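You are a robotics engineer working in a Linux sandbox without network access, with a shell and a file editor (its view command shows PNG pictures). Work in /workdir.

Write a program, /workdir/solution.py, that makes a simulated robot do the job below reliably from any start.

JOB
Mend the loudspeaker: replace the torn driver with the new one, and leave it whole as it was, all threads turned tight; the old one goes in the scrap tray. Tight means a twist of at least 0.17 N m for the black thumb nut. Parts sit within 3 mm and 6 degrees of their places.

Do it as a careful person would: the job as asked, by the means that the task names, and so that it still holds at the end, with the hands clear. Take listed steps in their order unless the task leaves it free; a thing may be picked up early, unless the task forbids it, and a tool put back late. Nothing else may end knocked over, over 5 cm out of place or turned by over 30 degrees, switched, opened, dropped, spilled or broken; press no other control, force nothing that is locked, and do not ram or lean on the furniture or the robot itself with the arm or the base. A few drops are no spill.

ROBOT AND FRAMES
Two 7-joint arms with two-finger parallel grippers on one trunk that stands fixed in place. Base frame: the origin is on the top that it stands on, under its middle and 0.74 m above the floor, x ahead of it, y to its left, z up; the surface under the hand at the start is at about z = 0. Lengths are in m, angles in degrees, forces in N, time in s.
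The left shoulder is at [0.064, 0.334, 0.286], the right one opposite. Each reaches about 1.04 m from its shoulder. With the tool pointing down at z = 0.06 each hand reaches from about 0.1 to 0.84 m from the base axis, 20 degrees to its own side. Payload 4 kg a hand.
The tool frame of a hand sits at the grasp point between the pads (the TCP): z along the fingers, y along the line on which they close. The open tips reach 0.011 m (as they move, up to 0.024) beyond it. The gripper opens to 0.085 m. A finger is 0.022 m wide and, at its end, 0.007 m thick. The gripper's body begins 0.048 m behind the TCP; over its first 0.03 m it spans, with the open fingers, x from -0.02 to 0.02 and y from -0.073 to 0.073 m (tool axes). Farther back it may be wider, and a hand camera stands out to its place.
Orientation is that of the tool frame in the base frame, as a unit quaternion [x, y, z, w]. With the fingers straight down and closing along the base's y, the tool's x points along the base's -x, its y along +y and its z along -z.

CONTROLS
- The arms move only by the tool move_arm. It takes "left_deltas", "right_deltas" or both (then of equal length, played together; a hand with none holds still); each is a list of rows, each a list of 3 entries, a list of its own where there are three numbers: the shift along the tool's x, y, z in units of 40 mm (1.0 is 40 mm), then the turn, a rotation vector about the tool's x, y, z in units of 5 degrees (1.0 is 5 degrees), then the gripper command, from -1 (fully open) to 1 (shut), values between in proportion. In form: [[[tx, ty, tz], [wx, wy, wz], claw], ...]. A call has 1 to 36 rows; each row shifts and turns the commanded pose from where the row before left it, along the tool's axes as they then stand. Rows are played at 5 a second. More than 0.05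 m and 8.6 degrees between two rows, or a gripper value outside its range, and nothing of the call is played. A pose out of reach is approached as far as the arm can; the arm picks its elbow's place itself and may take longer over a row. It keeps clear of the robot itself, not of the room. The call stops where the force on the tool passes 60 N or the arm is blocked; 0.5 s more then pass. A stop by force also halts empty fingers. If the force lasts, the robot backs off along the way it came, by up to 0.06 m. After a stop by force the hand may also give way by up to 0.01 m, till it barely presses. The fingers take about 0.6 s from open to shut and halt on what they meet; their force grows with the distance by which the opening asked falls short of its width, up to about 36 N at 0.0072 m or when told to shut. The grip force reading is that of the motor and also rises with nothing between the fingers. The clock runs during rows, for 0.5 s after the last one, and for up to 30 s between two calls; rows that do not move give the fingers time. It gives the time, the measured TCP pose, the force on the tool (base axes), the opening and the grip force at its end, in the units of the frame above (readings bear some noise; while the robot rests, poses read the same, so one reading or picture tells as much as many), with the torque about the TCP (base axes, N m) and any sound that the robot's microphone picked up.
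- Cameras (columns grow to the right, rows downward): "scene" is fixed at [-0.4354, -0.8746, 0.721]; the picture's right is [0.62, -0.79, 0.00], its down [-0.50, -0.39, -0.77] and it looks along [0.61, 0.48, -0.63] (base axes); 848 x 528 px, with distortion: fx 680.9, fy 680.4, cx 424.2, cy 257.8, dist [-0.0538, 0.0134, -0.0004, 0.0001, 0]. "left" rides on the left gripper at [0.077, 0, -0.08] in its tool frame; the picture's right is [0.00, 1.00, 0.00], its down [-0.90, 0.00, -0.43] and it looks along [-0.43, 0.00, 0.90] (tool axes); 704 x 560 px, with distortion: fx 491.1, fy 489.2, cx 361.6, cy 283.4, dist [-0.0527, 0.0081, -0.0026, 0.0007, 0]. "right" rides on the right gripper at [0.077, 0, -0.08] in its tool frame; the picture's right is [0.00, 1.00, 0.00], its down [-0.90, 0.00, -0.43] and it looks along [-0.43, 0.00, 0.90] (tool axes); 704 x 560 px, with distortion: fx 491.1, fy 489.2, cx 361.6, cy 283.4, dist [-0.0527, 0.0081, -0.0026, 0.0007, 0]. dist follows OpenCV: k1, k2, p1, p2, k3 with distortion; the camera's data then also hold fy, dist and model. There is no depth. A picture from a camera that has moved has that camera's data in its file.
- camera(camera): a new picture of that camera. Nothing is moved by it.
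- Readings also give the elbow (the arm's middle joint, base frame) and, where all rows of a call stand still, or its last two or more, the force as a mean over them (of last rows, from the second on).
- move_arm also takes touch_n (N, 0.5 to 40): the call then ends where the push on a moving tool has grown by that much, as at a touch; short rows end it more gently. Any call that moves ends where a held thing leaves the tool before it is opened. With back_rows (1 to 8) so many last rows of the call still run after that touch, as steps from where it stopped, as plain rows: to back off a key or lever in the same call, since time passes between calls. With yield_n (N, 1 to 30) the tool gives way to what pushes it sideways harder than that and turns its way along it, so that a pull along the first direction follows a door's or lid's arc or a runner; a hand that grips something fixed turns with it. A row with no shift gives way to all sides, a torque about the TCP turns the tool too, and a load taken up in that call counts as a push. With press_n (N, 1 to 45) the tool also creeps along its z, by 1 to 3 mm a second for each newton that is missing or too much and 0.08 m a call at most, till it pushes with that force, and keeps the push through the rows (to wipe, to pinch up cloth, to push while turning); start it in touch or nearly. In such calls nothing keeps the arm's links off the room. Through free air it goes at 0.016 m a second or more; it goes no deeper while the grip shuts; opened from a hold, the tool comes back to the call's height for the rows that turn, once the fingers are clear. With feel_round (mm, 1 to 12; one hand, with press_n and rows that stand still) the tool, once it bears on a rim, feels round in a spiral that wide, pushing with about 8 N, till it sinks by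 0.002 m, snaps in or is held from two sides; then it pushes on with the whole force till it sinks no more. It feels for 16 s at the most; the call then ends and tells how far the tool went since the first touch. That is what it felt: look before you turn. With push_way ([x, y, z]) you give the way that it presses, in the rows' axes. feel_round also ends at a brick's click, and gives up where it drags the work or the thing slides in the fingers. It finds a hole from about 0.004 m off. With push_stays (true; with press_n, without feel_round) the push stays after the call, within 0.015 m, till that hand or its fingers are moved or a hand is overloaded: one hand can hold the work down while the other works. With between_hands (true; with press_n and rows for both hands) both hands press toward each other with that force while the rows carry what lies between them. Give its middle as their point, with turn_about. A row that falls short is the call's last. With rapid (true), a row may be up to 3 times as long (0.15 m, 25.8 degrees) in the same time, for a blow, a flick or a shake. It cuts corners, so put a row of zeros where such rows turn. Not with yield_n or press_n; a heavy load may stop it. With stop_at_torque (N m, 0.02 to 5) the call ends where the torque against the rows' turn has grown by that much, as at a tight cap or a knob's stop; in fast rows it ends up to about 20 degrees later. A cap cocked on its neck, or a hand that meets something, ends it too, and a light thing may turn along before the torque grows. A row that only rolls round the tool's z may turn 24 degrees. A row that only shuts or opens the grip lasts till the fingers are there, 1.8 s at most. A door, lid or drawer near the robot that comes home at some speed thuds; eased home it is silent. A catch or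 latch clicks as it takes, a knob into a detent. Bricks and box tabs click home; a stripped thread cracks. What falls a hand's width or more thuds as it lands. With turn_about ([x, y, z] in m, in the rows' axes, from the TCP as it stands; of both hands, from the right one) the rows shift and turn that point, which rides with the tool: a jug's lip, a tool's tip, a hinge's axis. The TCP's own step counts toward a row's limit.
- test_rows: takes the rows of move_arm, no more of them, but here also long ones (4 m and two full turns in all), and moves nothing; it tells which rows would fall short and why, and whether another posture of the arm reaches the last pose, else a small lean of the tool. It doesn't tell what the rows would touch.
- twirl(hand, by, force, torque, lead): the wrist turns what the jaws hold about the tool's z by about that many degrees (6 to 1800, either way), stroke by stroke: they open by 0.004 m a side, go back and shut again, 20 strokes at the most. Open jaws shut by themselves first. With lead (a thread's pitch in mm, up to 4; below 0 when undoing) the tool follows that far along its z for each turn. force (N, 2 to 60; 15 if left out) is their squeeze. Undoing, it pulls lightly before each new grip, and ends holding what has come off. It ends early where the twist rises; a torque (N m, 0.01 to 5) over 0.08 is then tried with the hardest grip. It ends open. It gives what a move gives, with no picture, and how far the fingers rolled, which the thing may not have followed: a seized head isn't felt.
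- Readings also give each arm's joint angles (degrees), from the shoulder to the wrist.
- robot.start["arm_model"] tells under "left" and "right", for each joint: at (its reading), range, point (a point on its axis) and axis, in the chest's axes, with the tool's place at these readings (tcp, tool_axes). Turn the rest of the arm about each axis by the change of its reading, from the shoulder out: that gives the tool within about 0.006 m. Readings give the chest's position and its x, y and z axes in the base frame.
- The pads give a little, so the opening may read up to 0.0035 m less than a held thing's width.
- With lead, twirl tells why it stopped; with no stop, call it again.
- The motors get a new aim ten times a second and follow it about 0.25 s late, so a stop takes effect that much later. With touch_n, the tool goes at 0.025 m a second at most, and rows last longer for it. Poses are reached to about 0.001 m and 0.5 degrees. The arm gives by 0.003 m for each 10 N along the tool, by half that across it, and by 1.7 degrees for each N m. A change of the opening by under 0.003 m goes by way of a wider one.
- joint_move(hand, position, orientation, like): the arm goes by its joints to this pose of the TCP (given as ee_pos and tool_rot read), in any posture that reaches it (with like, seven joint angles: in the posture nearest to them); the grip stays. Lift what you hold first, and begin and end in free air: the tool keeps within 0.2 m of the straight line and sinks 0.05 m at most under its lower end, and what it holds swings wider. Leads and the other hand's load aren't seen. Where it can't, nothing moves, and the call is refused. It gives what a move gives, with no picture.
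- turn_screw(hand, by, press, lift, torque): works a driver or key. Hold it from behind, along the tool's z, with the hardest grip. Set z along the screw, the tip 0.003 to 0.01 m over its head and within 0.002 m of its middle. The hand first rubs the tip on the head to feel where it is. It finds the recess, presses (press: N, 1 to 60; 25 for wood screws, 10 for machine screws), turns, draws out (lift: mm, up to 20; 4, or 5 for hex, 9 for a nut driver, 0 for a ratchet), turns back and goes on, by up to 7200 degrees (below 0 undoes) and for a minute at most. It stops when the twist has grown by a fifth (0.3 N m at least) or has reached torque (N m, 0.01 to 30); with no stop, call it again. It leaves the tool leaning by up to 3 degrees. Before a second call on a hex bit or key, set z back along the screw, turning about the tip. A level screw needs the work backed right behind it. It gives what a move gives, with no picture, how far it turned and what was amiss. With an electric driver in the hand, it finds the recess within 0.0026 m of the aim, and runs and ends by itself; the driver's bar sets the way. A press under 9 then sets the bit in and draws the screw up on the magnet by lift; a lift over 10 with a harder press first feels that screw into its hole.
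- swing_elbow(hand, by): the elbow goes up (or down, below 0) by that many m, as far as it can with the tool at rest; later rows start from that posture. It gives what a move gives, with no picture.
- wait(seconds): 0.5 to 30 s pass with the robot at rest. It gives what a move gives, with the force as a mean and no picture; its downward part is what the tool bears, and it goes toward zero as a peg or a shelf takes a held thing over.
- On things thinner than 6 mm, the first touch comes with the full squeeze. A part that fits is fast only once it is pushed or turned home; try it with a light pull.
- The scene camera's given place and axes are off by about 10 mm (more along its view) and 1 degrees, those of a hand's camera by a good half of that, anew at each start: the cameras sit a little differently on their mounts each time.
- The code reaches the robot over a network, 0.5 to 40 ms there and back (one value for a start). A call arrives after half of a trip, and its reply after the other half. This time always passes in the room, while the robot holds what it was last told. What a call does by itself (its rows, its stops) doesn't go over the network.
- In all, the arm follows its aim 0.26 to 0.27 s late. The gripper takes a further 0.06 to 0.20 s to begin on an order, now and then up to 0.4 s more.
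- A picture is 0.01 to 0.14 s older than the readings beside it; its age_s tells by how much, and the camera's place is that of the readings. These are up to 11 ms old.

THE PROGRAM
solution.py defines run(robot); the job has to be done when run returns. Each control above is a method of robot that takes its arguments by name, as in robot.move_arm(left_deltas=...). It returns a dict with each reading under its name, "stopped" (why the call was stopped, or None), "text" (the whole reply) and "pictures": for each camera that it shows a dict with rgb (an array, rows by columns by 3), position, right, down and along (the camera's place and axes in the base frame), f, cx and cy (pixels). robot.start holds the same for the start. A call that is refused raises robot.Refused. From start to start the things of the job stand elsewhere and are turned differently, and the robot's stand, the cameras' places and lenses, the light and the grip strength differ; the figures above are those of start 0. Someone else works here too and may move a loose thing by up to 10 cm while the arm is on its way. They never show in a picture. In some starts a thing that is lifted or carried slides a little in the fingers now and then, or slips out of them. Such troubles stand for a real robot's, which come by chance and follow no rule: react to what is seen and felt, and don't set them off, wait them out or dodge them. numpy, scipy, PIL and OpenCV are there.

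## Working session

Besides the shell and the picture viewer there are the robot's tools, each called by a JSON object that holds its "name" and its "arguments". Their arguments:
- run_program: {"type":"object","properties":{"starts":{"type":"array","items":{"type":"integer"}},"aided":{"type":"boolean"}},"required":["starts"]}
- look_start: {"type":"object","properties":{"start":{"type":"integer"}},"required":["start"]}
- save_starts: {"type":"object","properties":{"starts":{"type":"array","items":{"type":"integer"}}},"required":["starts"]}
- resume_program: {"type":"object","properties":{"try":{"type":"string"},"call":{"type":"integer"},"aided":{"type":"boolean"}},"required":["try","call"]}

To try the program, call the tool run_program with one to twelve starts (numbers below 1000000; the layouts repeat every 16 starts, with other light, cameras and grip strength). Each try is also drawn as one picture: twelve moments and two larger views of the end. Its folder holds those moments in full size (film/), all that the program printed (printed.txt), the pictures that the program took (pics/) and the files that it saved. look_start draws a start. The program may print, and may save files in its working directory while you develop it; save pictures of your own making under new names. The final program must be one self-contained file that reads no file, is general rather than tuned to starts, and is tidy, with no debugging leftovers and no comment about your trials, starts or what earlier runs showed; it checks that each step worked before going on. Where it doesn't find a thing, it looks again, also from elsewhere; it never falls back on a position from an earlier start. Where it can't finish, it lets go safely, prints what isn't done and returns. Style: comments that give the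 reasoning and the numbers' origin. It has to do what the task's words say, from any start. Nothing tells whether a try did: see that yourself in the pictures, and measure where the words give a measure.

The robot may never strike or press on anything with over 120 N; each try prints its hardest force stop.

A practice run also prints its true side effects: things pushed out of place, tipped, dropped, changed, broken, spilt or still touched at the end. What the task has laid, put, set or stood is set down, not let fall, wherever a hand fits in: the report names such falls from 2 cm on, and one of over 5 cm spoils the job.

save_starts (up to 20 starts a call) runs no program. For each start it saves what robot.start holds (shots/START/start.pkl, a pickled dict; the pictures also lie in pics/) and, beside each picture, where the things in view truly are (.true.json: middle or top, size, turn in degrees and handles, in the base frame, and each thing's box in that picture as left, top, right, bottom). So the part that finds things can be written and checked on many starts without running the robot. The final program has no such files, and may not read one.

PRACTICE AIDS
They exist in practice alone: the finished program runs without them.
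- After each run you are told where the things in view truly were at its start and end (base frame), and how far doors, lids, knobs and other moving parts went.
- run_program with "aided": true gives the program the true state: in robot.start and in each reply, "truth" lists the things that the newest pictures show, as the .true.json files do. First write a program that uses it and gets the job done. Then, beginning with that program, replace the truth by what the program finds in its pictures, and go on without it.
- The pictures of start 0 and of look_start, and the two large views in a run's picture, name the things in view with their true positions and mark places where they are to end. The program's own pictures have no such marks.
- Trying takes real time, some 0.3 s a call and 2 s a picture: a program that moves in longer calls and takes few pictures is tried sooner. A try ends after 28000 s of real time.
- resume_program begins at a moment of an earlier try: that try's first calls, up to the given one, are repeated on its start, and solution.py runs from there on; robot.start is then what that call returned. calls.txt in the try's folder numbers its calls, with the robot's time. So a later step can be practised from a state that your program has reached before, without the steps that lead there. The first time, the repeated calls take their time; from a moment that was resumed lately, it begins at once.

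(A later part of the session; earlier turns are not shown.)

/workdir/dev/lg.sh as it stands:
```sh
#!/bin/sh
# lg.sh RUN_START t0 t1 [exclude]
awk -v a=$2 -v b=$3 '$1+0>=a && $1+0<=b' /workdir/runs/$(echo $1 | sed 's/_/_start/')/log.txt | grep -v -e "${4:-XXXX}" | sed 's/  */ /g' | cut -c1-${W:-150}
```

{"name": "run_program", "arguments": {"starts": [304,305,306,307,308,309,310,313,331,316,318,319], "aided": true}}

```text
start 304: the program ran to its end; ended at 1493 s after 617 calls; force stops 0; side effects: none; picture: runs/029_start304/film.png
truly, at the start (base frame, m): loudspeaker cabinet middle [0.023, -0.55, 0.051], turned -91.0 degrees; new driver middle [0.156, -0.381, 0.019], turned -56.0 degrees; round grille middle [0.039, -0.551, 0.097], turned -91.0 degrees; black thumb nut middle [0.074, -0.551, 0.104], turned -91.0 degrees; black thumb nut middle [0.007, -0.588, 0.104], turned -91.0 degrees; black thumb nut middle [0.009, -0.512, 0.104], turned -91.0 degrees; scrap tray top [0.184, -0.562, 0.004], turned 98.0 degrees; loudspeaker leaflet middle [0.4, -0.416, 0.133], turned -97.0 degrees; scrap tray middle [0.184, -0.562, 0.013], turned 98.0 degrees; camera bracket middle [0.275, 0.18, 0.045], turned -90.0 degrees
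truly, at the end (base frame, m): loudspeaker cabinet middle [0.024, -0.547, 0.051], turned -89.0 degrees; new driver middle [0.283, -0.353, 0.019], turned -130.0 degrees; red spacer ring middle [0.1, -0.8, 0.007], turned -50.0 degrees; round grille middle [0.244, -0.731, 0.012], turned -30.0 degrees; black thumb nut middle [0.041, -0.719, 0.015], turned -47.0 degrees; black thumb nut middle [0.339, -0.84, 0.015], turned -174.0 degrees; black thumb nut middle [0.12, -0.699, 0.015], turned 147.0 degrees; torn driver middle [0.183, -0.562, 0.023], turned -104.0 degrees; scrap tray top [0.184, -0.562, 0.004], turned 98.0 degrees; loudspeaker leaflet middle [0.404, -0.417, 0.133], turned -97.0 degrees; scrap tray middle [0.184, -0.562, 0.013], turned 98.0 degrees; camera bracket middle [0.275, 0.18, 0.045], turned -90.0 degrees
788 Trying to take off nut 3: it left the fingers (injected)
888 Trying to put the grille on the table: the grille is stuck
1011 Trying to put the new driver in its place: it left the fingers
1042 Trying to put the new driver in its place: the left camera has too few views of the grille
1110 Trying to put the new driver in its place: the left camera has too few views of the grille
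1291 Trying to put the new driver in its place: the left camera has too few views of the grille
1369 Trying to put the new driver in its place: the left camera has too few views of the grille
1461 Trying to put the new driver in its place: the left camera has too few views of the grille
1461 Not done: put the new driver in its place; put the spacer ring in its place; put the grille in its place

start 305: the program ran to its end; ended at 1524 s after 678 calls; force stops 0; side effects: none; picture: runs/029_start305/film.png
truly, at the start (base frame, m): loudspeaker cabinet middle [0.156, -0.2, 0.051], turned -98.0 degrees; new driver middle [0.291, -0.581, 0.019], turned -74.0 degrees; round grille middle [0.172, -0.202, 0.097], turned -98.0 degrees; black thumb nut middle [0.206, -0.207, 0.104], turned -98.0 degrees; black thumb nut middle [0.136, -0.235, 0.104], turned -98.0 degrees; black thumb nut middle [0.147, -0.16, 0.104], turned -98.0 degrees; scrap tray top [0.423, -0.513, 0.004], turned 22.0 degrees; loudspeaker leaflet middle [0.518, -0.136, 0.133], turned -53.0 degrees; scrap tray middle [0.423, -0.513, 0.013], turned 22.0 degrees
truly, at the end (base frame, m): loudspeaker cabinet middle [0.172, -0.182, 0.051], turned -98.0 degrees; round grille middle [0.187, -0.184, 0.097], turned -98.0 degrees; black thumb nut middle [0.336, -0.281, 0.011], turned -146.0 degrees; black thumb nut middle [0.221, -0.021, 0.015], turned 57.0 degrees; torn driver middle [0.425, -0.516, 0.023], turned -163.0 degrees; scrap tray top [0.423, -0.513, 0.004], turned 22.0 degrees; loudspeaker leaflet middle [0.518, -0.136, 0.133], turned -53.0 degrees
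1156 Trying to put the grille in its place: it left the fingers (injected)
1520 The loudspeaker is mended.

start 306: the program ran to its end; ended at 1315 s after 604 calls; force stops 0; side effects: none; picture: runs/029_start306/film.png
truly, at the start (base frame, m): loudspeaker cabinet middle [0.197, -0.237, 0.051], turned -74.0 degrees; new driver middle [0.164, -0.465, 0.019], turned -129.0 degrees; round grille middle [0.212, -0.233, 0.097], turned -74.0 degrees; black thumb nut middle [0.246, -0.223, 0.104], turned -74.0 degrees; black thumb nut middle [0.193, -0.278, 0.104], turned -74.0 degrees; black thumb nut middle [0.172, -0.205, 0.104], turned -74.0 degrees; scrap tray top [0.419, -0.443, 0.004], turned 0.0 degrees; scrap tray middle [0.419, -0.443, 0.013], turned 0.0 degrees; loudspeaker leaflet middle [0.501, -0.176, 0.133], turned -39.0 degrees
truly, at the end (base frame, m): loudspeaker cabinet middle [0.197, -0.237, 0.051], turned -73.0 degrees; new driver middle [0.204, -0.235, 0.078], turned 157.0 degrees; red spacer ring middle [0.204, -0.235, 0.099], turned -22.0 degrees; round grille middle [0.212, -0.233, 0.097], turned -73.0 degrees; black thumb nut middle [0.219, -0.039, 0.015], turned -45.0 degrees; black thumb nut middle [0.362, -0.301, 0.015], turned 17.0 degrees; black thumb nut middle [0.239, 0.039, 0.015], turned -24.0 degrees; torn driver middle [0.419, -0.442, 0.023], turned 27.0 degrees; scrap tray top [0.419, -0.443, 0.004], turned 0.0 degrees; loudspeaker leaflet middle [0.501, -0.176, 0.133], turned -39.0 degrees; scrap tray middle [0.419, -0.443, 0.013], turned 0.0 degrees
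1048 Trying to put the new driver in its place: it left the fingers (injected)
1312 The loudspeaker is mended.

start 307: the program ran to its end; ended at 1396 s after 630 calls; force stops 0; side effects: none; picture: runs/029_start307/film.png
truly, at the start (base frame, m): loudspeaker cabinet middle [0.207, -0.256, 0.051], turned -101.0 degrees; new driver middle [0.264, -0.481, 0.019], turned 165.0 degrees; round grille middle [0.222, -0.259, 0.097], turned -101.0 degrees; black thumb nut middle [0.257, -0.266, 0.104], turned -101.0 degrees; black thumb nut middle [0.185, -0.291, 0.104], turned -101.0 degrees; black thumb nut middle [0.199, -0.216, 0.104], turned -101.0 degrees; scrap tray top [0.407, -0.414, 0.004], turned 83.0 degrees; loudspeaker leaflet middle [0.5, -0.138, 0.133], turned -39.0 degrees; scrap tray middle [0.407, -0.414, 0.013], turned 83.0 degrees
truly, at the end (base frame, m): loudspeaker cabinet middle [0.207, -0.257, 0.051], turned -101.0 degrees; round grille middle [0.221, -0.26, 0.097], turned -101.0 degrees; black thumb nut middle [0.2, -0.1, 0.015], turned -11.0 degrees; black thumb nut middle [0.22, 0.001, 0.015], turned -69.0 degrees; black thumb nut middle [0.36, -0.26, 0.015], turned 46.0 degrees; torn driver middle [0.406, -0.413, 0.023], turned 45.0 degrees; scrap tray top [0.407, -0.414, 0.004], turned 83.0 degrees; loudspeaker leaflet middle [0.5, -0.138, 0.133], turned -39.0 degrees; scrap tray middle [0.407, -0.414, 0.013], turned 83.0 degrees
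961 Trying to put the spacer ring on the table: it left the fingers (injected)
1100 Trying to put the new driver in its place: it left the fingers (injected)
1392 The loudspeaker is mended.

start 308: the program ran to its end; ended at 1436 s after 649 calls; force stops 0; side effects: none; picture: runs/029_start308/film.png
truly, at the start (base frame, m): loudspeaker cabinet middle [0.222, -0.246, 0.051], turned -114.0 degrees; new driver middle [0.188, -0.437, 0.019], turned 138.0 degrees; round grille middle [0.236, -0.252, 0.097], turned -114.0 degrees; black thumb nut middle [0.268, -0.266, 0.104], turned -114.0 degrees; black thumb nut middle [0.192, -0.274, 0.104], turned -114.0 degrees; black thumb nut middle [0.223, -0.205, 0.104], turned -114.0 degrees; scrap tray top [0.383, -0.399, 0.004], turned 143.0 degrees; loudspeaker leaflet middle [0.472, -0.185, 0.133], turned -46.0 degrees; scrap tray middle [0.383, -0.399, 0.013], turned 143.0 degrees
truly, at the end (base frame, m): loudspeaker cabinet middle [0.221, -0.246, 0.051], turned -114.0 degrees; new driver middle [0.228, -0.248, 0.078], turned 128.0 degrees; red spacer ring middle [0.228, -0.249, 0.099], turned 118.0 degrees; round grille middle [0.236, -0.252, 0.097], turned -114.0 degrees; black thumb nut middle [0.201, -0.02, 0.015], turned -16.0 degrees; black thumb nut middle [0.279, -0.48, 0.015], turned 5.0 degrees; black thumb nut middle [0.224, 0.062, 0.015], turned 48.0 degrees; torn driver middle [0.384, -0.398, 0.023], turned 165.0 degrees; scrap tray top [0.383, -0.399, 0.004], turned 143.0 degrees; loudspeaker leaflet middle [0.472, -0.185, 0.133], turned -46.0 degrees; scrap tray middle [0.383, -0.399, 0.013], turned 143.0 degrees
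847 Trying to take off nut 3: it left the fingers
1220 Trying to put the spacer ring in its place: it left the fingers (injected)
1311 Trying to put the spacer ring in its place: it left the fingers
1433 The loudspeaker is mended.

start 309: the program ran to its end; ended at 1555 s after 625 calls; force stops 0; side effects: none; picture: runs/029_start309/film.png
truly, at the start (base frame, m): loudspeaker cabinet middle [0.161, 0.154, 0.051], turned 77.0 degrees; new driver middle [0.016, 0.11, 0.019], turned -139.0 degrees; round grille middle [0.146, 0.157, 0.097], turned 77.0 degrees; black thumb nut middle [0.111, 0.165, 0.104], turned 77.0 degrees; black thumb nut middle [0.184, 0.187, 0.104], turned 77.0 degrees; black thumb nut middle [0.167, 0.113, 0.104], turned 77.0 degrees; scrap tray top [0.223, 0.416, 0.004], turned -60.0 degrees; scrap tray middle [0.223, 0.416, 0.013], turned -60.0 degrees
truly, at the end (base frame, m): 
649 Trying to take off nut 2: it left the fingers (injected)
939 Trying to put the grille on the table: it left the fingers (injected)
988 Trying to put the grille on the table: no grip gets hold of the grille as it lies
1175 Trying to put the grille on the table: no grip gets hold of the grille as it lies
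1336 Trying to put the grille on the table: no grip gets hold of the grille as it lies
1410 Trying to put the grille on the table: no grip gets hold of the grille as it lies
1538 Trying to put the grille on the table: no grip gets hold of the grille as it lies
1538 Not done: put the grille on the table; put the spacer ring on the table; put the torn driver in the scrap tray; put the new driver in its place; put the spacer ring in its place; put the grille in its place

start 310: the program ran to its end; ended at 1172 s after 522 calls; force stops 0; side effects: none; picture: runs/029_start310/film.png
truly, at the start (base frame, m): loudspeaker cabinet middle [0.209, -0.282, 0.051], turned -52.0 degrees; new driver middle [0.23, -0.502, 0.019], turned -67.0 degrees; round grille middle [0.221, -0.273, 0.097], turned -52.0 degrees; black thumb nut middle [0.249, -0.251, 0.104], turned -52.0 degrees; black thumb nut middle [0.221, -0.322, 0.104], turned -52.0 degrees; black thumb nut middle [0.173, -0.262, 0.104], turned -52.0 degrees; scrap tray top [0.382, -0.382, 0.004], turned -45.0 degrees; loudspeaker leaflet middle [0.341, -0.016, 0.133], turned -44.0 degrees; scrap tray middle [0.382, -0.382, 0.013], turned -45.0 degrees
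truly, at the end (base frame, m): loudspeaker cabinet middle [0.209, -0.282, 0.051], turned -51.0 degrees; round grille middle [0.221, -0.273, 0.097], turned -51.0 degrees; black thumb nut middle [0.18, -0.119, 0.015], turned -33.0 degrees; black thumb nut middle [0.021, -0.16, 0.015], turned 19.0 degrees; black thumb nut middle [0.1, -0.16, 0.015], turned 52.0 degrees; torn driver middle [0.381, -0.381, 0.023], turned -12.0 degrees; scrap tray top [0.382, -0.382, 0.004], turned -45.0 degrees; loudspeaker leaflet middle [0.341, -0.016, 0.133], turned -44.0 degrees; scrap tray middle [0.382, -0.382, 0.013], turned -45.0 degrees
990 Trying to put the new driver in its place: it left the fingers
1168 The loudspeaker is mended.

start 313: the program ran to its end; ended at 1274 s after 555 calls; force stops 0; side effects: none; picture: runs/029_start313/film.png
truly, at the start (base frame, m): loudspeaker cabinet middle [0.232, -0.284, 0.051], turned -54.0 degrees; new driver middle [0.262, -0.516, 0.019], turned -11.0 degrees; round grille middle [0.244, -0.275, 0.097], turned -54.0 degrees; black thumb nut middle [0.273, -0.254, 0.104], turned -54.0 degrees; black thumb nut middle [0.242, -0.324, 0.104], turned -54.0 degrees; black thumb nut middle [0.197, -0.262, 0.104], turned -54.0 degrees; scrap tray top [0.391, -0.425, 0.004], turned 159.0 degrees; loudspeaker leaflet middle [0.509, -0.19, 0.133], turned -46.0 degrees; scrap tray middle [0.391, -0.425, 0.013], turned 159.0 degrees
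truly, at the end (base frame, m): loudspeaker cabinet middle [0.231, -0.297, 0.051], turned -54.0 degrees; new driver middle [0.262, -0.516, 0.019], turned -11.0 degrees; red spacer ring middle [0.238, -0.244, 0.092], turned -48.0 degrees; round grille middle [0.067, -0.156, 0.012], turned -48.0 degrees; black thumb nut middle [0.22, -0.099, 0.015], turned -19.0 degrees; black thumb nut middle [0.239, -0.02, 0.015], turned -86.0 degrees; torn driver middle [0.236, -0.293, 0.078], turned -48.0 degrees; scrap tray top [0.391, -0.425, 0.004], turned 159.0 degrees; loudspeaker leaflet middle [0.509, -0.19, 0.133], turned -46.0 degrees; scrap tray middle [0.391, -0.425, 0.013], turned 159.0 degrees
933 Trying to put the spacer ring on the table: it left the fingers (injected)
985 Trying to put the spacer ring on the table: the fingers shut to 0.011 on the spacer ring
1036 Trying to put the spacer ring on the table: the fingers met something beside the spacer ring
1094 Trying to put the spacer ring on the table: the fingers met something beside the spacer ring
1141 Trying to put the spacer ring on the table: the fingers met something beside the spacer ring
1205 Trying to put the spacer ring on the table: the fingers met something beside the spacer ring
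1270 Trying to put the spacer ring on the table: the fingers met something beside the spacer ring
1270 Not done: put the spacer ring on the table; put the torn driver in the scrap tray; put the new driver in its place; put the spacer ring in its place; put the grille in its place

start 331: the program ran to its end; ended at 1195 s after 545 calls; force stops 0; side effects: none; picture: runs/029_start331/film.png
truly, at the start (base frame, m): loudspeaker cabinet middle [0.096, -0.167, 0.051], turned 144.0 degrees; new driver middle [0.168, 0.041, 0.019], turned 89.0 degrees; round grille middle [0.087, -0.18, 0.097], turned 144.0 degrees; black thumb nut middle [0.066, -0.208, 0.104], turned 144.0 degrees; black thumb nut middle [0.074, -0.132, 0.104], turned 144.0 degrees; black thumb nut middle [0.136, -0.177, 0.104], turned 144.0 degrees; scrap tray top [0.126, 0.169, 0.004], turned 37.0 degrees; rubber fingertip middle [0.14, -0.75, 0.012], turned 90.0 degrees; wrist camera middle [0.11, -0.65, 0.014], turned 90.0 degrees; orange finger middle [0.06, -0.745, 0.037], turned 90.0 degrees
truly, at the end (base frame, m): loudspeaker cabinet middle [0.098, -0.142, 0.051], turned 144.0 degrees; round grille middle [0.089, -0.156, 0.097], turned 144.0 degrees; black thumb nut middle [0.22, -0.041, 0.015], turned -148.0 degrees; black thumb nut middle [0.24, -0.18, 0.015], turned 179.0 degrees; black thumb nut middle [0.221, -0.24, 0.015], turned -159.0 degrees; torn driver middle [0.128, 0.166, 0.023], turned 74.0 degrees; scrap tray top [0.126, 0.169, 0.004], turned 37.0 degrees; loudspeaker leaflet middle [-0.207, -0.167, 0.133], turned 95.0 degrees; scrap tray middle [0.126, 0.169, 0.013], turned 37.0 degrees; red end stop middle [0.22, -0.62, 0.007], turned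 90.0 degrees
1192 The loudspeaker is mended.

start 316: the program ran to its end; ended at 1147 s after 522 calls; force stops 0; side effects: none; picture: runs/029_start316/film.png
truly, at the start (base frame, m): loudspeaker cabinet middle [0.239, -0.253, 0.051], turned -41.0 degrees; new driver middle [0.155, -0.367, 0.019], turned 93.0 degrees; round grille middle [0.249, -0.241, 0.097], turned -41.0 degrees; black thumb nut middle [0.273, -0.214, 0.104], turned -41.0 degrees; black thumb nut middle [0.258, -0.289, 0.104], turned -41.0 degrees; black thumb nut middle [0.201, -0.239, 0.104], turned -41.0 degrees; scrap tray top [0.382, -0.382, 0.004], turned -45.0 degrees; scrap tray middle [0.382, -0.382, 0.013], turned -45.0 degrees; loudspeaker leaflet middle [0.373, -0.022, 0.133], turned -36.0 degrees
truly, at the end (base frame, m): loudspeaker cabinet middle [0.239, -0.252, 0.051], turned -41.0 degrees; round grille middle [0.25, -0.239, 0.097], turned -41.0 degrees; black thumb nut middle [0.177, -0.1, 0.015], turned 174.0 degrees; black thumb nut middle [0.441, -0.261, 0.015], turned 75.0 degrees; black thumb nut middle [0.1, -0.16, 0.015], turned 65.0 degrees; torn driver middle [0.383, -0.381, 0.023], turned -12.0 degrees; scrap tray top [0.382, -0.382, 0.004], turned -45.0 degrees; loudspeaker leaflet middle [0.373, -0.022, 0.133], turned -36.0 degrees; scrap tray middle [0.382, -0.382, 0.013], turned -45.0 degrees
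1143 The loudspeaker is mended.

start 318: the program ran to its end; ended at 1353 s after 614 calls; force stops 0; side effects: none; picture: runs/029_start318/film.png
truly, at the start (base frame, m): loudspeaker cabinet middle [0.251, -0.267, 0.051], turned 0.0 degrees; new driver middle [0.308, -0.566, 0.019], turned 108.0 degrees; round grille middle [0.251, -0.251, 0.097], turned 0.0 degrees; black thumb nut middle [0.251, -0.216, 0.104], turned 0.0 degrees; black thumb nut middle [0.289, -0.282, 0.104], turned 0.0 degrees; black thumb nut middle [0.213, -0.282, 0.104], turned 0.0 degrees; scrap tray top [0.39, -0.419, 0.004], turned -57.0 degrees; loudspeaker leaflet middle [0.499, -0.113, 0.133], turned -60.0 degrees; scrap tray middle [0.39, -0.419, 0.013], turned -57.0 degrees
truly, at the end (base frame, m): loudspeaker cabinet middle [0.251, -0.268, 0.051], turned 1.0 degrees; round grille middle [0.251, -0.253, 0.097], turned 1.0 degrees; black thumb nut middle [0.235, -0.42, 0.015], turned 50.0 degrees; black thumb nut middle [0.221, -0.023, 0.015], turned 70.0 degrees; black thumb nut middle [0.26, -0.099, 0.015], turned -44.0 degrees; torn driver middle [0.39, -0.418, 0.023], turned 0.0 degrees; scrap tray top [0.39, -0.419, 0.004], turned -57.0 degrees; scrap tray middle [0.39, -0.419, 0.013], turned -57.0 degrees; loudspeaker leaflet middle [0.499, -0.113, 0.133], turned -60.0 degrees
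433 Trying to take off nut 1: it left the fingers (injected)
1349 The loudspeaker is mended.

start 319: the program ran to its end; ended at 1183 s after 539 calls; force stops 0; side effects: none; picture: runs/029_start319/film.png
truly, at the start (base frame, m): loudspeaker cabinet middle [0.236, -0.25, 0.051], turned -98.0 degrees; new driver middle [0.374, -0.647, 0.019], turned 60.0 degrees; round grille middle [0.251, -0.252, 0.097], turned -98.0 degrees; black thumb nut middle [0.286, -0.257, 0.104], turned -98.0 degrees; black thumb nut middle [0.215, -0.285, 0.104], turned -98.0 degrees; black thumb nut middle [0.226, -0.21, 0.104], turned -98.0 degrees; scrap tray top [0.444, -0.4, 0.004], turned -154.0 degrees; loudspeaker leaflet middle [0.533, -0.177, 0.133], turned -40.0 degrees; scrap tray middle [0.444, -0.4, 0.013], turned -154.0 degrees
truly, at the end (base frame, m): loudspeaker cabinet middle [0.236, -0.25, 0.051], turned -98.0 degrees; round grille middle [0.251, -0.252, 0.097], turned -98.0 degrees; black thumb nut middle [0.281, -0.024, 0.015], turned 160.0 degrees; black thumb nut middle [0.2, 0.0, 0.015], turned -59.0 degrees; black thumb nut middle [0.22, -0.081, 0.015], turned 60.0 degrees; torn driver middle [0.444, -0.401, 0.023], turned 27.0 degrees; scrap tray top [0.444, -0.4, 0.004], turned -154.0 degrees; loudspeaker leaflet middle [0.533, -0.177, 0.133], turned -40.0 degrees; scrap tray middle [0.444, -0.4, 0.013], turned -154.0 degrees; red end stop middle [-0.205, -0.035, 0.007], turned -45.0 degrees; red end stop middle [-0.247, 0.007, 0.007], turned -45.0 degrees; silver thumb nut middle [-0.297, 0.057, 0.009], turned -45.0 degrees
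948 Trying to put the spacer ring on the table: it left the fingers (injected)
1179 The loudspeaker is mended.
```

```bash
cd /workdir; W=170 sh dev/lg.sh 029_304 870 1115 | grep -v -e "test:" | head -90
```

```text
 874.6 drive right (29.0 -550.3 156.5 y-115.0 t-12.0) top 0.30 q [-96. 11. 6.] elb 0.00
 875.8 see_cabinet True [0.80] [ 30.7 -547. ] 270.67 | err [ 0. -0.1 0. ] yaw -0.3 tilt 0
 875.8 see_part the grille True [0.29] [ 30.8 -547.1 85. ] | err [ 1. -0.9 -0. ] yaw -0.2 tilt 0
 883.4 creep False to 111.5 at (30.1 -549.3 109.8 y-115.1 t-11.8) f [ 0.3 0. -0.4]
 886.6 creep True to 115.5 at (29.5 -550.0 110.7 y-115.0 t-11.9) f [-0.2 -0.2 0. ]
 887.9 PRINT Trying to put the grille on the table: the grille is stuck
 891.2 STEP 5 put the grille on the table calls 403 cpu 24
 891.2 plan_pick the grille on the table right (29.8 -548.8 110.7 y-120.0 t-6.0) (241.0 -741.7 25.7 y-60.0 t-6.0) lean 0->0
 894.8 drive right (29.8 -548.8 155.7 y-120.0 t-6.0) top 0.20 q [-93. 6. 9.] elb 0.00
 895.5 see_cabinet True [0.80] [ 30.9 -547.1] 270.79 | err [ 0.2 -0.3 0. ] yaw -0.2 tilt 0
 895.5 see_part the grille True [0.35] [ 31. -547. 85.] | err [ 1.2 -1. 0. ] yaw 0.5 tilt 0
 903.1 creep False to 110.7 at (30.4 -548.4 110.4 y-120.0 t-5.8) f [ 0.2 0.6 -0.4]
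 906.9 creep False to 114.7 at (30.5 -548.7 114.3 y-119.9 t-5.8) f [ 0.1 -0.2 -0.4]
 910.6 creep False to 131.7 at (30.3 -548.7 131.2 y-119.9 t-5.8) f [ 0.4 0.2 -0.4]
 912.4 see_hold the grille True [0.35] sunk 0.3 foot-plan [ 0.6 0.2 -0.4] dtilt 0.2 w 0.0581 | err [ 0.1 -0.4 0.4] yaw -90.0 tilt 0
 917.6 drive right (240.8 -740.9 60.3 y-60.0 t-5.8) top 0.16 q [-71. 41. -7.] elb 0.03
 917.6 see_hold the grille True [0.35] sunk 0.3 foot-plan [ 0.7 0.2 -0.3] dtilt -0.0 w 0.0581 | err [ 1. -0.2 0.7] yaw -30.0 tilt 0
 922.1 creep True to 19.1 at (240.2 -740.6 25.4 y-60.0 t-5.7) f [ 0.3 -0.1 0.7]
 925.5 see_part the grille True [0.36] [ 239.7 -739.7 0. ] | err [ 0.3 -0.7 0. ] yaw 0.5 tilt 0
 925.5 STEP 6 put the spacer ring on the table calls 423 cpu 26
 925.5 plan_pick the spacer ring on the table right (29.9 -549.0 117.6 y-120.0 t-6.0) (100.4 -802.1 25.6 y-80.0 t-6.0) lean 0->0
 932.2 drive right (29.9 -549.0 155.6 y-120.0 t-6.0) top 0.20 q [-90. 7. 12.] elb 0.01
 933.2 see_cabinet True [0.80] [ 30.7 -547.1] 270.81 | err [-0. -0.2 0. ] yaw -0.2 tilt 0
 933.2 see_part the spacer ring True [1.00] [ 30.6 -546.7 92. ] | err [-0.4 -0.7 0. ] yaw -89.0 tilt 0
 939.3 creep False to 117.6 at (29.9 -548.5 117.8 y-120.1 t-5.8) f [ 0.5 -0.1 0.3]
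 943.1 creep False to 121.6 at (30.4 -548.1 121.8 y-119.8 t-5.9) f [-0.6 0.5 -1.1]
 944.7 creep False to 125.6 at (30.6 -547.7 125.8 y-119.8 t-5.9) f [ 0.1 0.1 -0.7]
 946.5 see_hold the spacer ring True [1.00] sunk 0.0 foot-plan [ 0.1 0.2 -0. ] dtilt 1.0 w 0.0501 | err [ 0.6 -0.6 0.8] yaw -89.0 tilt 0
 951.5 drive right (100.4 -801.4 60.7 y-80.0 t-5.0) top 0.16 q [-86. 42. -1.] elb 0.01
 951.5 see_hold the spacer ring True [1.00] sunk 0.0 foot-plan [0. 0.2 0.2] dtilt 0.1 w 0.0501 | err [-0.3 -0.4 0.1] yaw -50.0 tilt 1
 955.8 creep True to 19.9 at (100.2 -802.4 26.2 y-80.1 t-4.8) f [0. 1.1 0.7]
 958.7 see_part the spacer ring True [0.99] [ 100.1 -800.9 0. ] | err [ 0.1 -0.9 0. ] yaw -50.0 tilt 0
 958.7 STEP 7 put the torn driver in the scrap tray calls 443 cpu 28
 958.7 plan_pick the torn driver in the scrap tray right (28.9 -550.9 109.1 y-115.0 t-12.0) (180.7 -565.4 54.1 y-135.0 t-12.0) lean 0->0
 964.0 drive right (28.9 -550.9 180.1 y-115.0 t-12.0) top 0.20 q [-94. 8. 10.] elb 0.00
 964.0 see_cabinet True [0.83] [ 30.7 -547.1] 270.74 | err [ 0. -0.2 0. ] yaw -0.3 tilt 0
 964.0 see_part the torn driver True [1.00] [ 31.5 -546.8 59. ] | err [0.5 0.2 0. ] yaw -89.0 tilt 0
 970.3 creep False to 109.1 at (29.5 -550.5 109.1 y-115.2 t-12.2) f [ 0.6 -0.1 0.7]
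 974.1 creep False to 113.1 at (29.7 -550.7 112.9 y-115.2 t-11.9) f [-0.8 -0.4 -0.6]
 979.3 creep False to 139.1 at (29.3 -551.8 140.1 y-115.2 t-11.9) f [-0.1 -0.2 -0.8]
 981.5 see_hold the torn driver True [0.97] sunk 0.3 foot-plan [-0.1 0.2 -0.3] dtilt 0.4 w 0.0501 | err [-0.3 0. 0. ] yaw -89.0 tilt 0
 985.5 drive right (181.4 -565.5 88.8 y-130.0 t-11.6) top 0.18 q [-77. 22. -3.] elb 0.01
 985.5 see_hold the torn driver True [0.96] sunk 0.2 foot-plan [ 0.1 0.2 -0.3] dtilt 0.1 w 0.0501 | err [ 0.6 -0. 0.3] yaw -104.0 tilt 0
 985.5 see_tray True [0.70] [ 0.184 -0.563 98.402] | err [-0.3 -0.9 0. ] yaw 0.4 tilt 0
 989.9 creep True to 47.6 at (181.8 -566.0 54.0 y-130.0 t-11.1) f [-0.4 0.8 0.3]
 992.8 see_part the torn driver True [0.99] [ 183.5 -562.9 4. ] | err [ 0.5 -0.9 0. ] yaw -104.0 tilt 0
 992.8 STEP 8 put the new driver in its place calls 462 cpu 29
 992.8 plan_pick the new driver in its place right (161.9 -389.7 49.4 y-55.0 t-30.0) (40.6 -548.8 108.4 y-10.0 t-30.0) lean 0->0
 998.5 drive right (161.9 -389.7 84.4 y-55.0 t-30.0) top 0.20 q [-57. 29. -16.] elb 0.05
 998.5 see_part the new driver True [0.85] [ 156.1 -381.9 0. ] | err [ 0.1 -0.9 0. ] yaw -56.0 tilt 0
1004.6 creep False to 49.4 at (162.3 -390.4 49.7 y-55.0 t-30.0) f [0. 0.3 0.1]
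1008.4 see_hold the new driver False [0.63] sunk 0.0 foot-plan [-0.2 0. 0.6] dtilt 0.0 w 0.0499 | err [ 0.3 -0.2 -0.1] yaw -56.0 tilt 0
1011.1 SOUND ['thud']
1011.1 STOP stopped in row 9 (right hand): the held thing left the tool; the commanded pose is now the measured one [0.1593, -0.4333, 0.2004] [-0.1, -0.1, -0.1] 0.0001
1011.1 text ['heard: thud']
1011.1 PRINT Trying to put the new driver in its place: it left the fingers
1012.5 STEP 8 put the new driver in its place calls 474 cpu 30
1018.5 drive right (175.2 -443.1 340.4 y-30.0 t12.0) top 0.34 q [-56. -31. -1.] elb 0.01
1018.5 likely the new driver [(0.85, [282.1, -366.6, 0.0]), (0.59, [126.3, -504.1, 0.0]), (0.5, [117.1, -563.7, 0.0])]
1024.2 swing right [-52. -23. 22. 135. -20. 66. 95.]
1027.0 drive right (218.9 -429.8 223.2 y45.0 t35.0) top 0.34 q [-38. 1. 46.] elb 0.01
1033.8 drive right (233.1 -281.6 219.1 y120.0 t-15.0) top 0.26 q [ -1. -13. -33.] elb 0.06
1041.7 drive right (344.6 -304.1 349.2 y45.0 t0.0) top 0.35 q [-16. -3. -20.] elb 0.01
1041.7 fallen [ 282.1 -366.6 18.5] ['0.89 l180 z-1']
1041.7 fallen [ 297.9 -346.9 14. ] ['0.89 l180 z-1']
1041.7 fallen [ 292.4 -349.5 54.3] ['0.54 l167 z9', '0.51 l145 z4']
1041.7 examine True [ 282.1 -366.6 0. ] | err [ -0.9 -13.6 0. ] yaw -130.0 tilt 180
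1041.7 find_part the new driver lean 180 yaw -0 [ 283.7 -353.7 0. ] | err [ 0.7 -0.7 0. ] yaw -130.0 tilt 180
1041.7 plan_pick the new driver on the table left (281.4 -351.3 24.7 y-45.1 t36.0) (222.7 -195.3 35.5 y-80.0 t-29.0) lean 180->115
1041.7 PRINT Trying to put the new driver in its place: the left camera has too few views of the grille
1041.7 STEP 8 put the new driver in its place calls 491 cpu 74
1077.3 drive right (273.7 -353.7 202.5 y0.0 t12.0) top 0.35 q [-32. -14. -18.] elb 0.04
1089.1 drive right (234.6 -268.7 219.1 y120.0 t-15.0) top 0.26 q [ 1. -11. -35.] elb 0.05
1110.3 drive right (214.3 -423.1 219.1 y-135.0 t-15.0) top 0.26 q [-57. -11. 1.] elb 0.01
1110.3 fallen [ 283.7 -353.7 18.5] ['0.96 l180 z-0']
1110.3 fallen [ 292.9 -352. 14.1] ['0.97 l180 z-0']
1110.3 fallen [ 282.5 -356.8 54.5] ['0.47 l140 z3', '0.33 l44 z5']
1110.3 examine True [ 283.7 -353.7 0. ] | err [ 0.7 -0.7 0. ] yaw -130.0 tilt 180
1110.3 review the new driver misses 1 [ 283.7 -353.5 0. ] lean 180 | err [ 0.7 -0.5 0. ] yaw -130.0 tilt 180
1110.3 plan_pick the new driver on the table left (281.4 -351.2 24.7 y-44.8 t36.0) (222.7 -195.3 35.5 y-80.0 t-29.0) lean 180->115
1110.3 PRINT Trying to put the new driver in its place: the left camera has too few views of the grille
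1110.3 STEP 8 put the new driver in its place calls 507 cpu 114
```

```bash
cd /workdir; W=170 sh dev/lg.sh 029_313 925 1100 | grep -v -e "test:" -e drive -e swing | head -50
```

```text
 926.4 creep False to 125.6 at (238.9 -278.7 125.9 y35.2 t-6.0) f [ 0.5 -0.5 0.1]
 928.2 see_hold the spacer ring True [1.00] sunk 0.0 foot-plan [-0.2 -0.2 1. ] dtilt 0.6 w 0.0499 | err [0.1 0.2 0. ] yaw -53.0 tilt 0
 931.0 INJECT DROP the spacer ring [ 241.1 -232.9 233.8]
 931.9 SOUND ['thud']
 931.9 text ['heard: thud']
 933.2 PRINT Trying to put the spacer ring on the table: it left the fingers (injected)
 934.4 STEP 6 put the spacer ring on the table calls 407 cpu 15
 944.5 likely the spacer ring [(1.0, [237.3, -228.2, 85.0])]
 960.3 fallen [ 237.3 -228.2 91.5] ['0.96 l0 z85', '0.95 l180 z89']
 960.3 fallen [ 240.6 -229.3 91.8] ['0.96 l0 z85', '0.95 l180 z89']
 960.3 fallen [ 226.4 -202.4 44.1] ['0.37 l54 z54', '0.35 l135 z46']
 960.3 examine True [ 237.3 -228.2 85. ] | err [-3.7 0.8 0. ] yaw -47.0 tilt 0
 960.3 find_part the spacer ring lean 0 yaw 305 [ 240.4 -229.1 85. ] | err [-0.6 -0.1 0. ] yaw -47.0 tilt 0
 960.3 plan_pick the spacer ring on the table left (242.5 -229.5 110.6 y-10.0 t-6.0) (201.0 78.2 25.6 y-60.0 t-6.0) lean 0->0
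 977.0 see_part the spacer ring True [1.00] [ 240.7 -229. 85. ] | err [-0.3 -0. 0. ] yaw -47.0 tilt 0
 983.1 creep False to 110.6 at (243.1 -231.1 112.4 y-10.0 t-6.1) f [-0.3 -1. 3.3]
 984.8 PRINT Trying to put the spacer ring on the table: the fingers shut to 0.011 on the spacer ring
 988.5 STEP 6 put the spacer ring on the table calls 433 cpu 25
 995.0 likely the spacer ring [(1.0, [234.8, -244.0, 85.0])]
1012.1 fallen [ 234.8 -244. 91.5] ['0.96 l0 z85', '0.95 l180 z89']
1012.1 fallen [ 237.6 -245.2 89.8] ['0.96 l0 z85', '0.94 l180 z89']
1012.1 fallen [ 224.8 -236.6 37.6] ['0.38 l36 z60', '0.32 l71 z42']
1012.1 examine True [ 234.8 -244. 85. ] | err [-3.2 1. 0. ] yaw -48.0 tilt 0
1012.1 find_part the spacer ring lean 0 yaw 305 [ 237.9 -245.3 85. ] | err [-0.1 -0.3 0. ] yaw -48.0 tilt 0
1012.1 plan_pick the spacer ring on the table left (240.0 -245.6 110.6 y-10.0 t-6.0) (201.0 78.2 25.6 y-60.0 t-6.0) lean 0->0
1029.3 see_part the spacer ring True [1.00] [ 237.6 -245.3 85. ] | err [-0.4 -0.3 0. ] yaw -48.0 tilt 0
1035.8 creep True to 110.6 at (239.7 -246.4 111.9 y-9.6 t-5.9) f [-0.1 -0.5 0.1]
1035.8 PRINT Trying to put the spacer ring on the table: the fingers met something beside the spacer ring
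1038.0 STEP 6 put the spacer ring on the table calls 456 cpu 36
1059.0 fallen [ 237.6 -245.3 91.5] ['1.00 l0 z85', '0.99 l180 z89']
1059.0 fallen [ 237.5 -244.1 88.3] ['1.00 l0 z85', '0.99 l180 z89']
1059.0 fallen [ 215.1 -251.3 41.5] ['0.39 l66 z48', '0.32 l98 z-3']
1059.0 examine True [ 237.6 -245.3 85. ] | err [-0.4 -1.3 0. ] yaw -48.0 tilt 0
1059.0 review the spacer ring misses 1 [ 237.7 -244. 85. ] lean 0 | err [-0.3 0. 0. ] yaw -48.0 tilt 0
1059.0 plan_pick the spacer ring on the table left (239.8 -243.6 110.6 y-170.0 t6.0) (199.0 78.2 25.6 y60.0 t6.0) lean 0->0
1088.3 see_part the spacer ring True [1.00] [ 237.9 -244.2 85. ] | err [-0.1 -0.2 0. ] yaw -48.0 tilt 0
1094.4 creep True to 110.6 at (239.9 -243.9 114.9 y-169.9 t5.9) f [-1.3 0.8 0. ]
1094.4 PRINT Trying to put the spacer ring on the table: the fingers met something beside the spacer ring
1096.5 STEP 6 put the spacer ring on the table calls 480 cpu 48
```

```bash
cd /workdir; W=150 sh dev/lg.sh 029_309 935 1340 | grep -v -e "test:" -e drive -e swing -e fallen -e examine | head -30; echo; W=150 sh dev/lg.sh 029_305 1150 1520 | grep -e plan_ -e find_part -e INJ -e noway -e PRINT | head; cat dev/mapv.py | head -20 | cut -c1-200
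```

```text
 936.0 INJECT DROP the grille [166.9 38.6 129.7]
 938.8 PRINT Trying to put the grille on the table: it left the fingers (injected)
 942.0 STEP 5 put the grille on the table calls 404 cpu 20
 947.1 likely the grille [(0.68, [105.8, 51.1, 0.0]), (0.46, [323.0, 141.2, 0.0]), (0.44, [323.0, 215.4, 0.0])]
 953.0 likely the grille [(0.4, [148.1, 146.5, 85.0]), (0.33, [301.8, -235.0, 0.0]), (0.31, [259.4, -86.6, 0.0])]
 959.5 likely the grille [(0.39, [-86.7, 279.0, 0.0]), (0.32, [-164.5, 51.1, 0.0]), (0.31, [150.4, 153.3, 85.0])]
 988.0 find_part the grille lean 180 yaw 116 [90.5 38.4 0. ] | err [ 1.7 -1.2 0. ] yaw 86.0 tilt 180
 988.0 noway: no grip gets hold of the grille as it lies
 988.0 PRINT Trying to put the grille on the table: no grip gets hold of the grille as it lies
1005.6 STEP 5 put the grille on the table calls 430 cpu 44
1024.2 replan: no way is clear
1024.2 replan: no way is clear
1024.2 replan: no way is clear
1024.2 replan: no way is clear
1024.2 replan: no way is clear
1024.2 replan: no way is clear
1024.2 replan: no way is clear
1033.9 replan: the other arm is in the way
1036.3 replan: the other arm is in the way
1084.2 untwist [ 50. 1. -27. 90. 1. 89. 0.]
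1175.1 review the grille misses 1 [88.9 39. 0. ] lean 180 | err [ 0.1 -0.6 0. ] yaw 86.0 tilt 180
1175.1 noway: no grip gets hold of the grille as it lies
1175.1 PRINT Trying to put the grille on the table: no grip gets hold of the grille as it lies
1175.1 STEP 5 put the grille on the table calls 508 cpu 81
1249.5 plan_shove the grille left (139.4 -31.8 29.9 y0.0 t-24.0) (117.7 5.9 29.9 y0.0 t-24.0)
1284.3 creep False to 29.9 at (139.1 -30.6 29.3 y-0.1 t-23.9) f [-0.8 0.6 0.3]
1292.7 review the grille misses 2 None lean 180
1305.7 likely the grille [(0.72, [85.4, 56.6, 0.0]), (0.35, [157.8, 154.9, 85.0]), (0.34, [322.0, -184.2, 0.0])]
1336.2 find_part the grille lean 180 yaw 117 [84. 45.8 0. ] | err [ 1.2 -0.6 0. ] yaw 87.0 tilt 180
1336.2 noway: no grip gets hold of the grille as it lies

1153.0 INJECT DROP the grille [ 238.8 -191.5 174.5]
1155.8 PRINT Trying to put the grille in its place: it left the fingers (injected)
1208.0 find_part the grille lean 180 yaw 320 [ 334.3 -213.4 0. ] | err [-0.3 0.5 0. ] yaw -70.0 tilt 180
1208.0 plan_pick the grille on the table left (335.0 -209.7 27.5 y-100.4 t24.0) (179.3 176.3 27.5 y80.0 t24.0) lean 180->180
1334.4 find_part the grille lean 180 yaw 120 [ 402.2 -340.1 0. ] | err [-0.4 -0. 0. ] yaw -30.0 tilt 180
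1334.4 plan_pick the grille on the table left (398.0 -332.7 22.8 y-60.2 t66.0) (243.0 83.2 39.4 y-80.0 t-54.0) lean 180->60
1441.1 find_part the grille lean 0 yaw 70 [243.3 85.9 0. ] | err [-0.3 0.1 0. ] yaw 70.0 tilt 0
1441.1 plan_pick the grille in its place left (243.7 84.0 25.7 y100.0 t6.0) (178.3 -180.4 110.7 y-67.4 t6.0) lean 0->0
1519.9 PRINT The loudspeaker is mended.
exec(open('/workdir/dev/lib.py').read())
import sys
def bench_of(f):
    d=load(f); b=Bench(d['bench']['open_spots']); b.__dict__.update(d['bench']); b.empty=np.unpackbits(d['empty'])[:b.empty.size].reshape(b.empty.shape)>0
    for p,v in zip(b.parts,d['parts']): p.mounted,p.foot,p.yaw,p.undone=v
    b.refresh(); return b
def mapim(b,lv,layout,raw=None):
    im=np.zeros((*CELLS.shape[:2],3),'u1'); im[b.leeway[LEVELS]>0]=(60,0,0); im[b.leeway[lv]>0]=(0,110,0); im[(b.empty[lv] if raw is None else raw)&(b.leeway[lv]>0)]=(0,200,0)
    im=cv2.resize(im,None,fx=4,fy=4,interpolation=0)
    l=truths(layout).get('loudspeaker leaflet')
    if l:
        c=np.array(l['centre'][:2])+(np.array([[1,1],[1,-1],[-1,-1],[-1,1]])*np.array(l['size'][:2])/2)@spin(l['yaw'])[:2,:2].T
        cv2.polylines(im,[(((c-CORNER)/CELL+.5)*4)[:,::-1].astype(np.int32)],True,(255,255,255))
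    return im[::-1,::-1][120:560,230:780].copy()
if __name__=='__main__':
    ims=[]
    for a in sys.argv[1:]:
        b=bench_of(f'/workdir/runs/{a.replace("_","_start")}/state_99.pkl')
        ims+=[label(mapim(b,lv,int(a.split('_')[1])%16),f'{a} {lv}') for lv in (0,3,6)]
    tile(ims,3,0.9)
```

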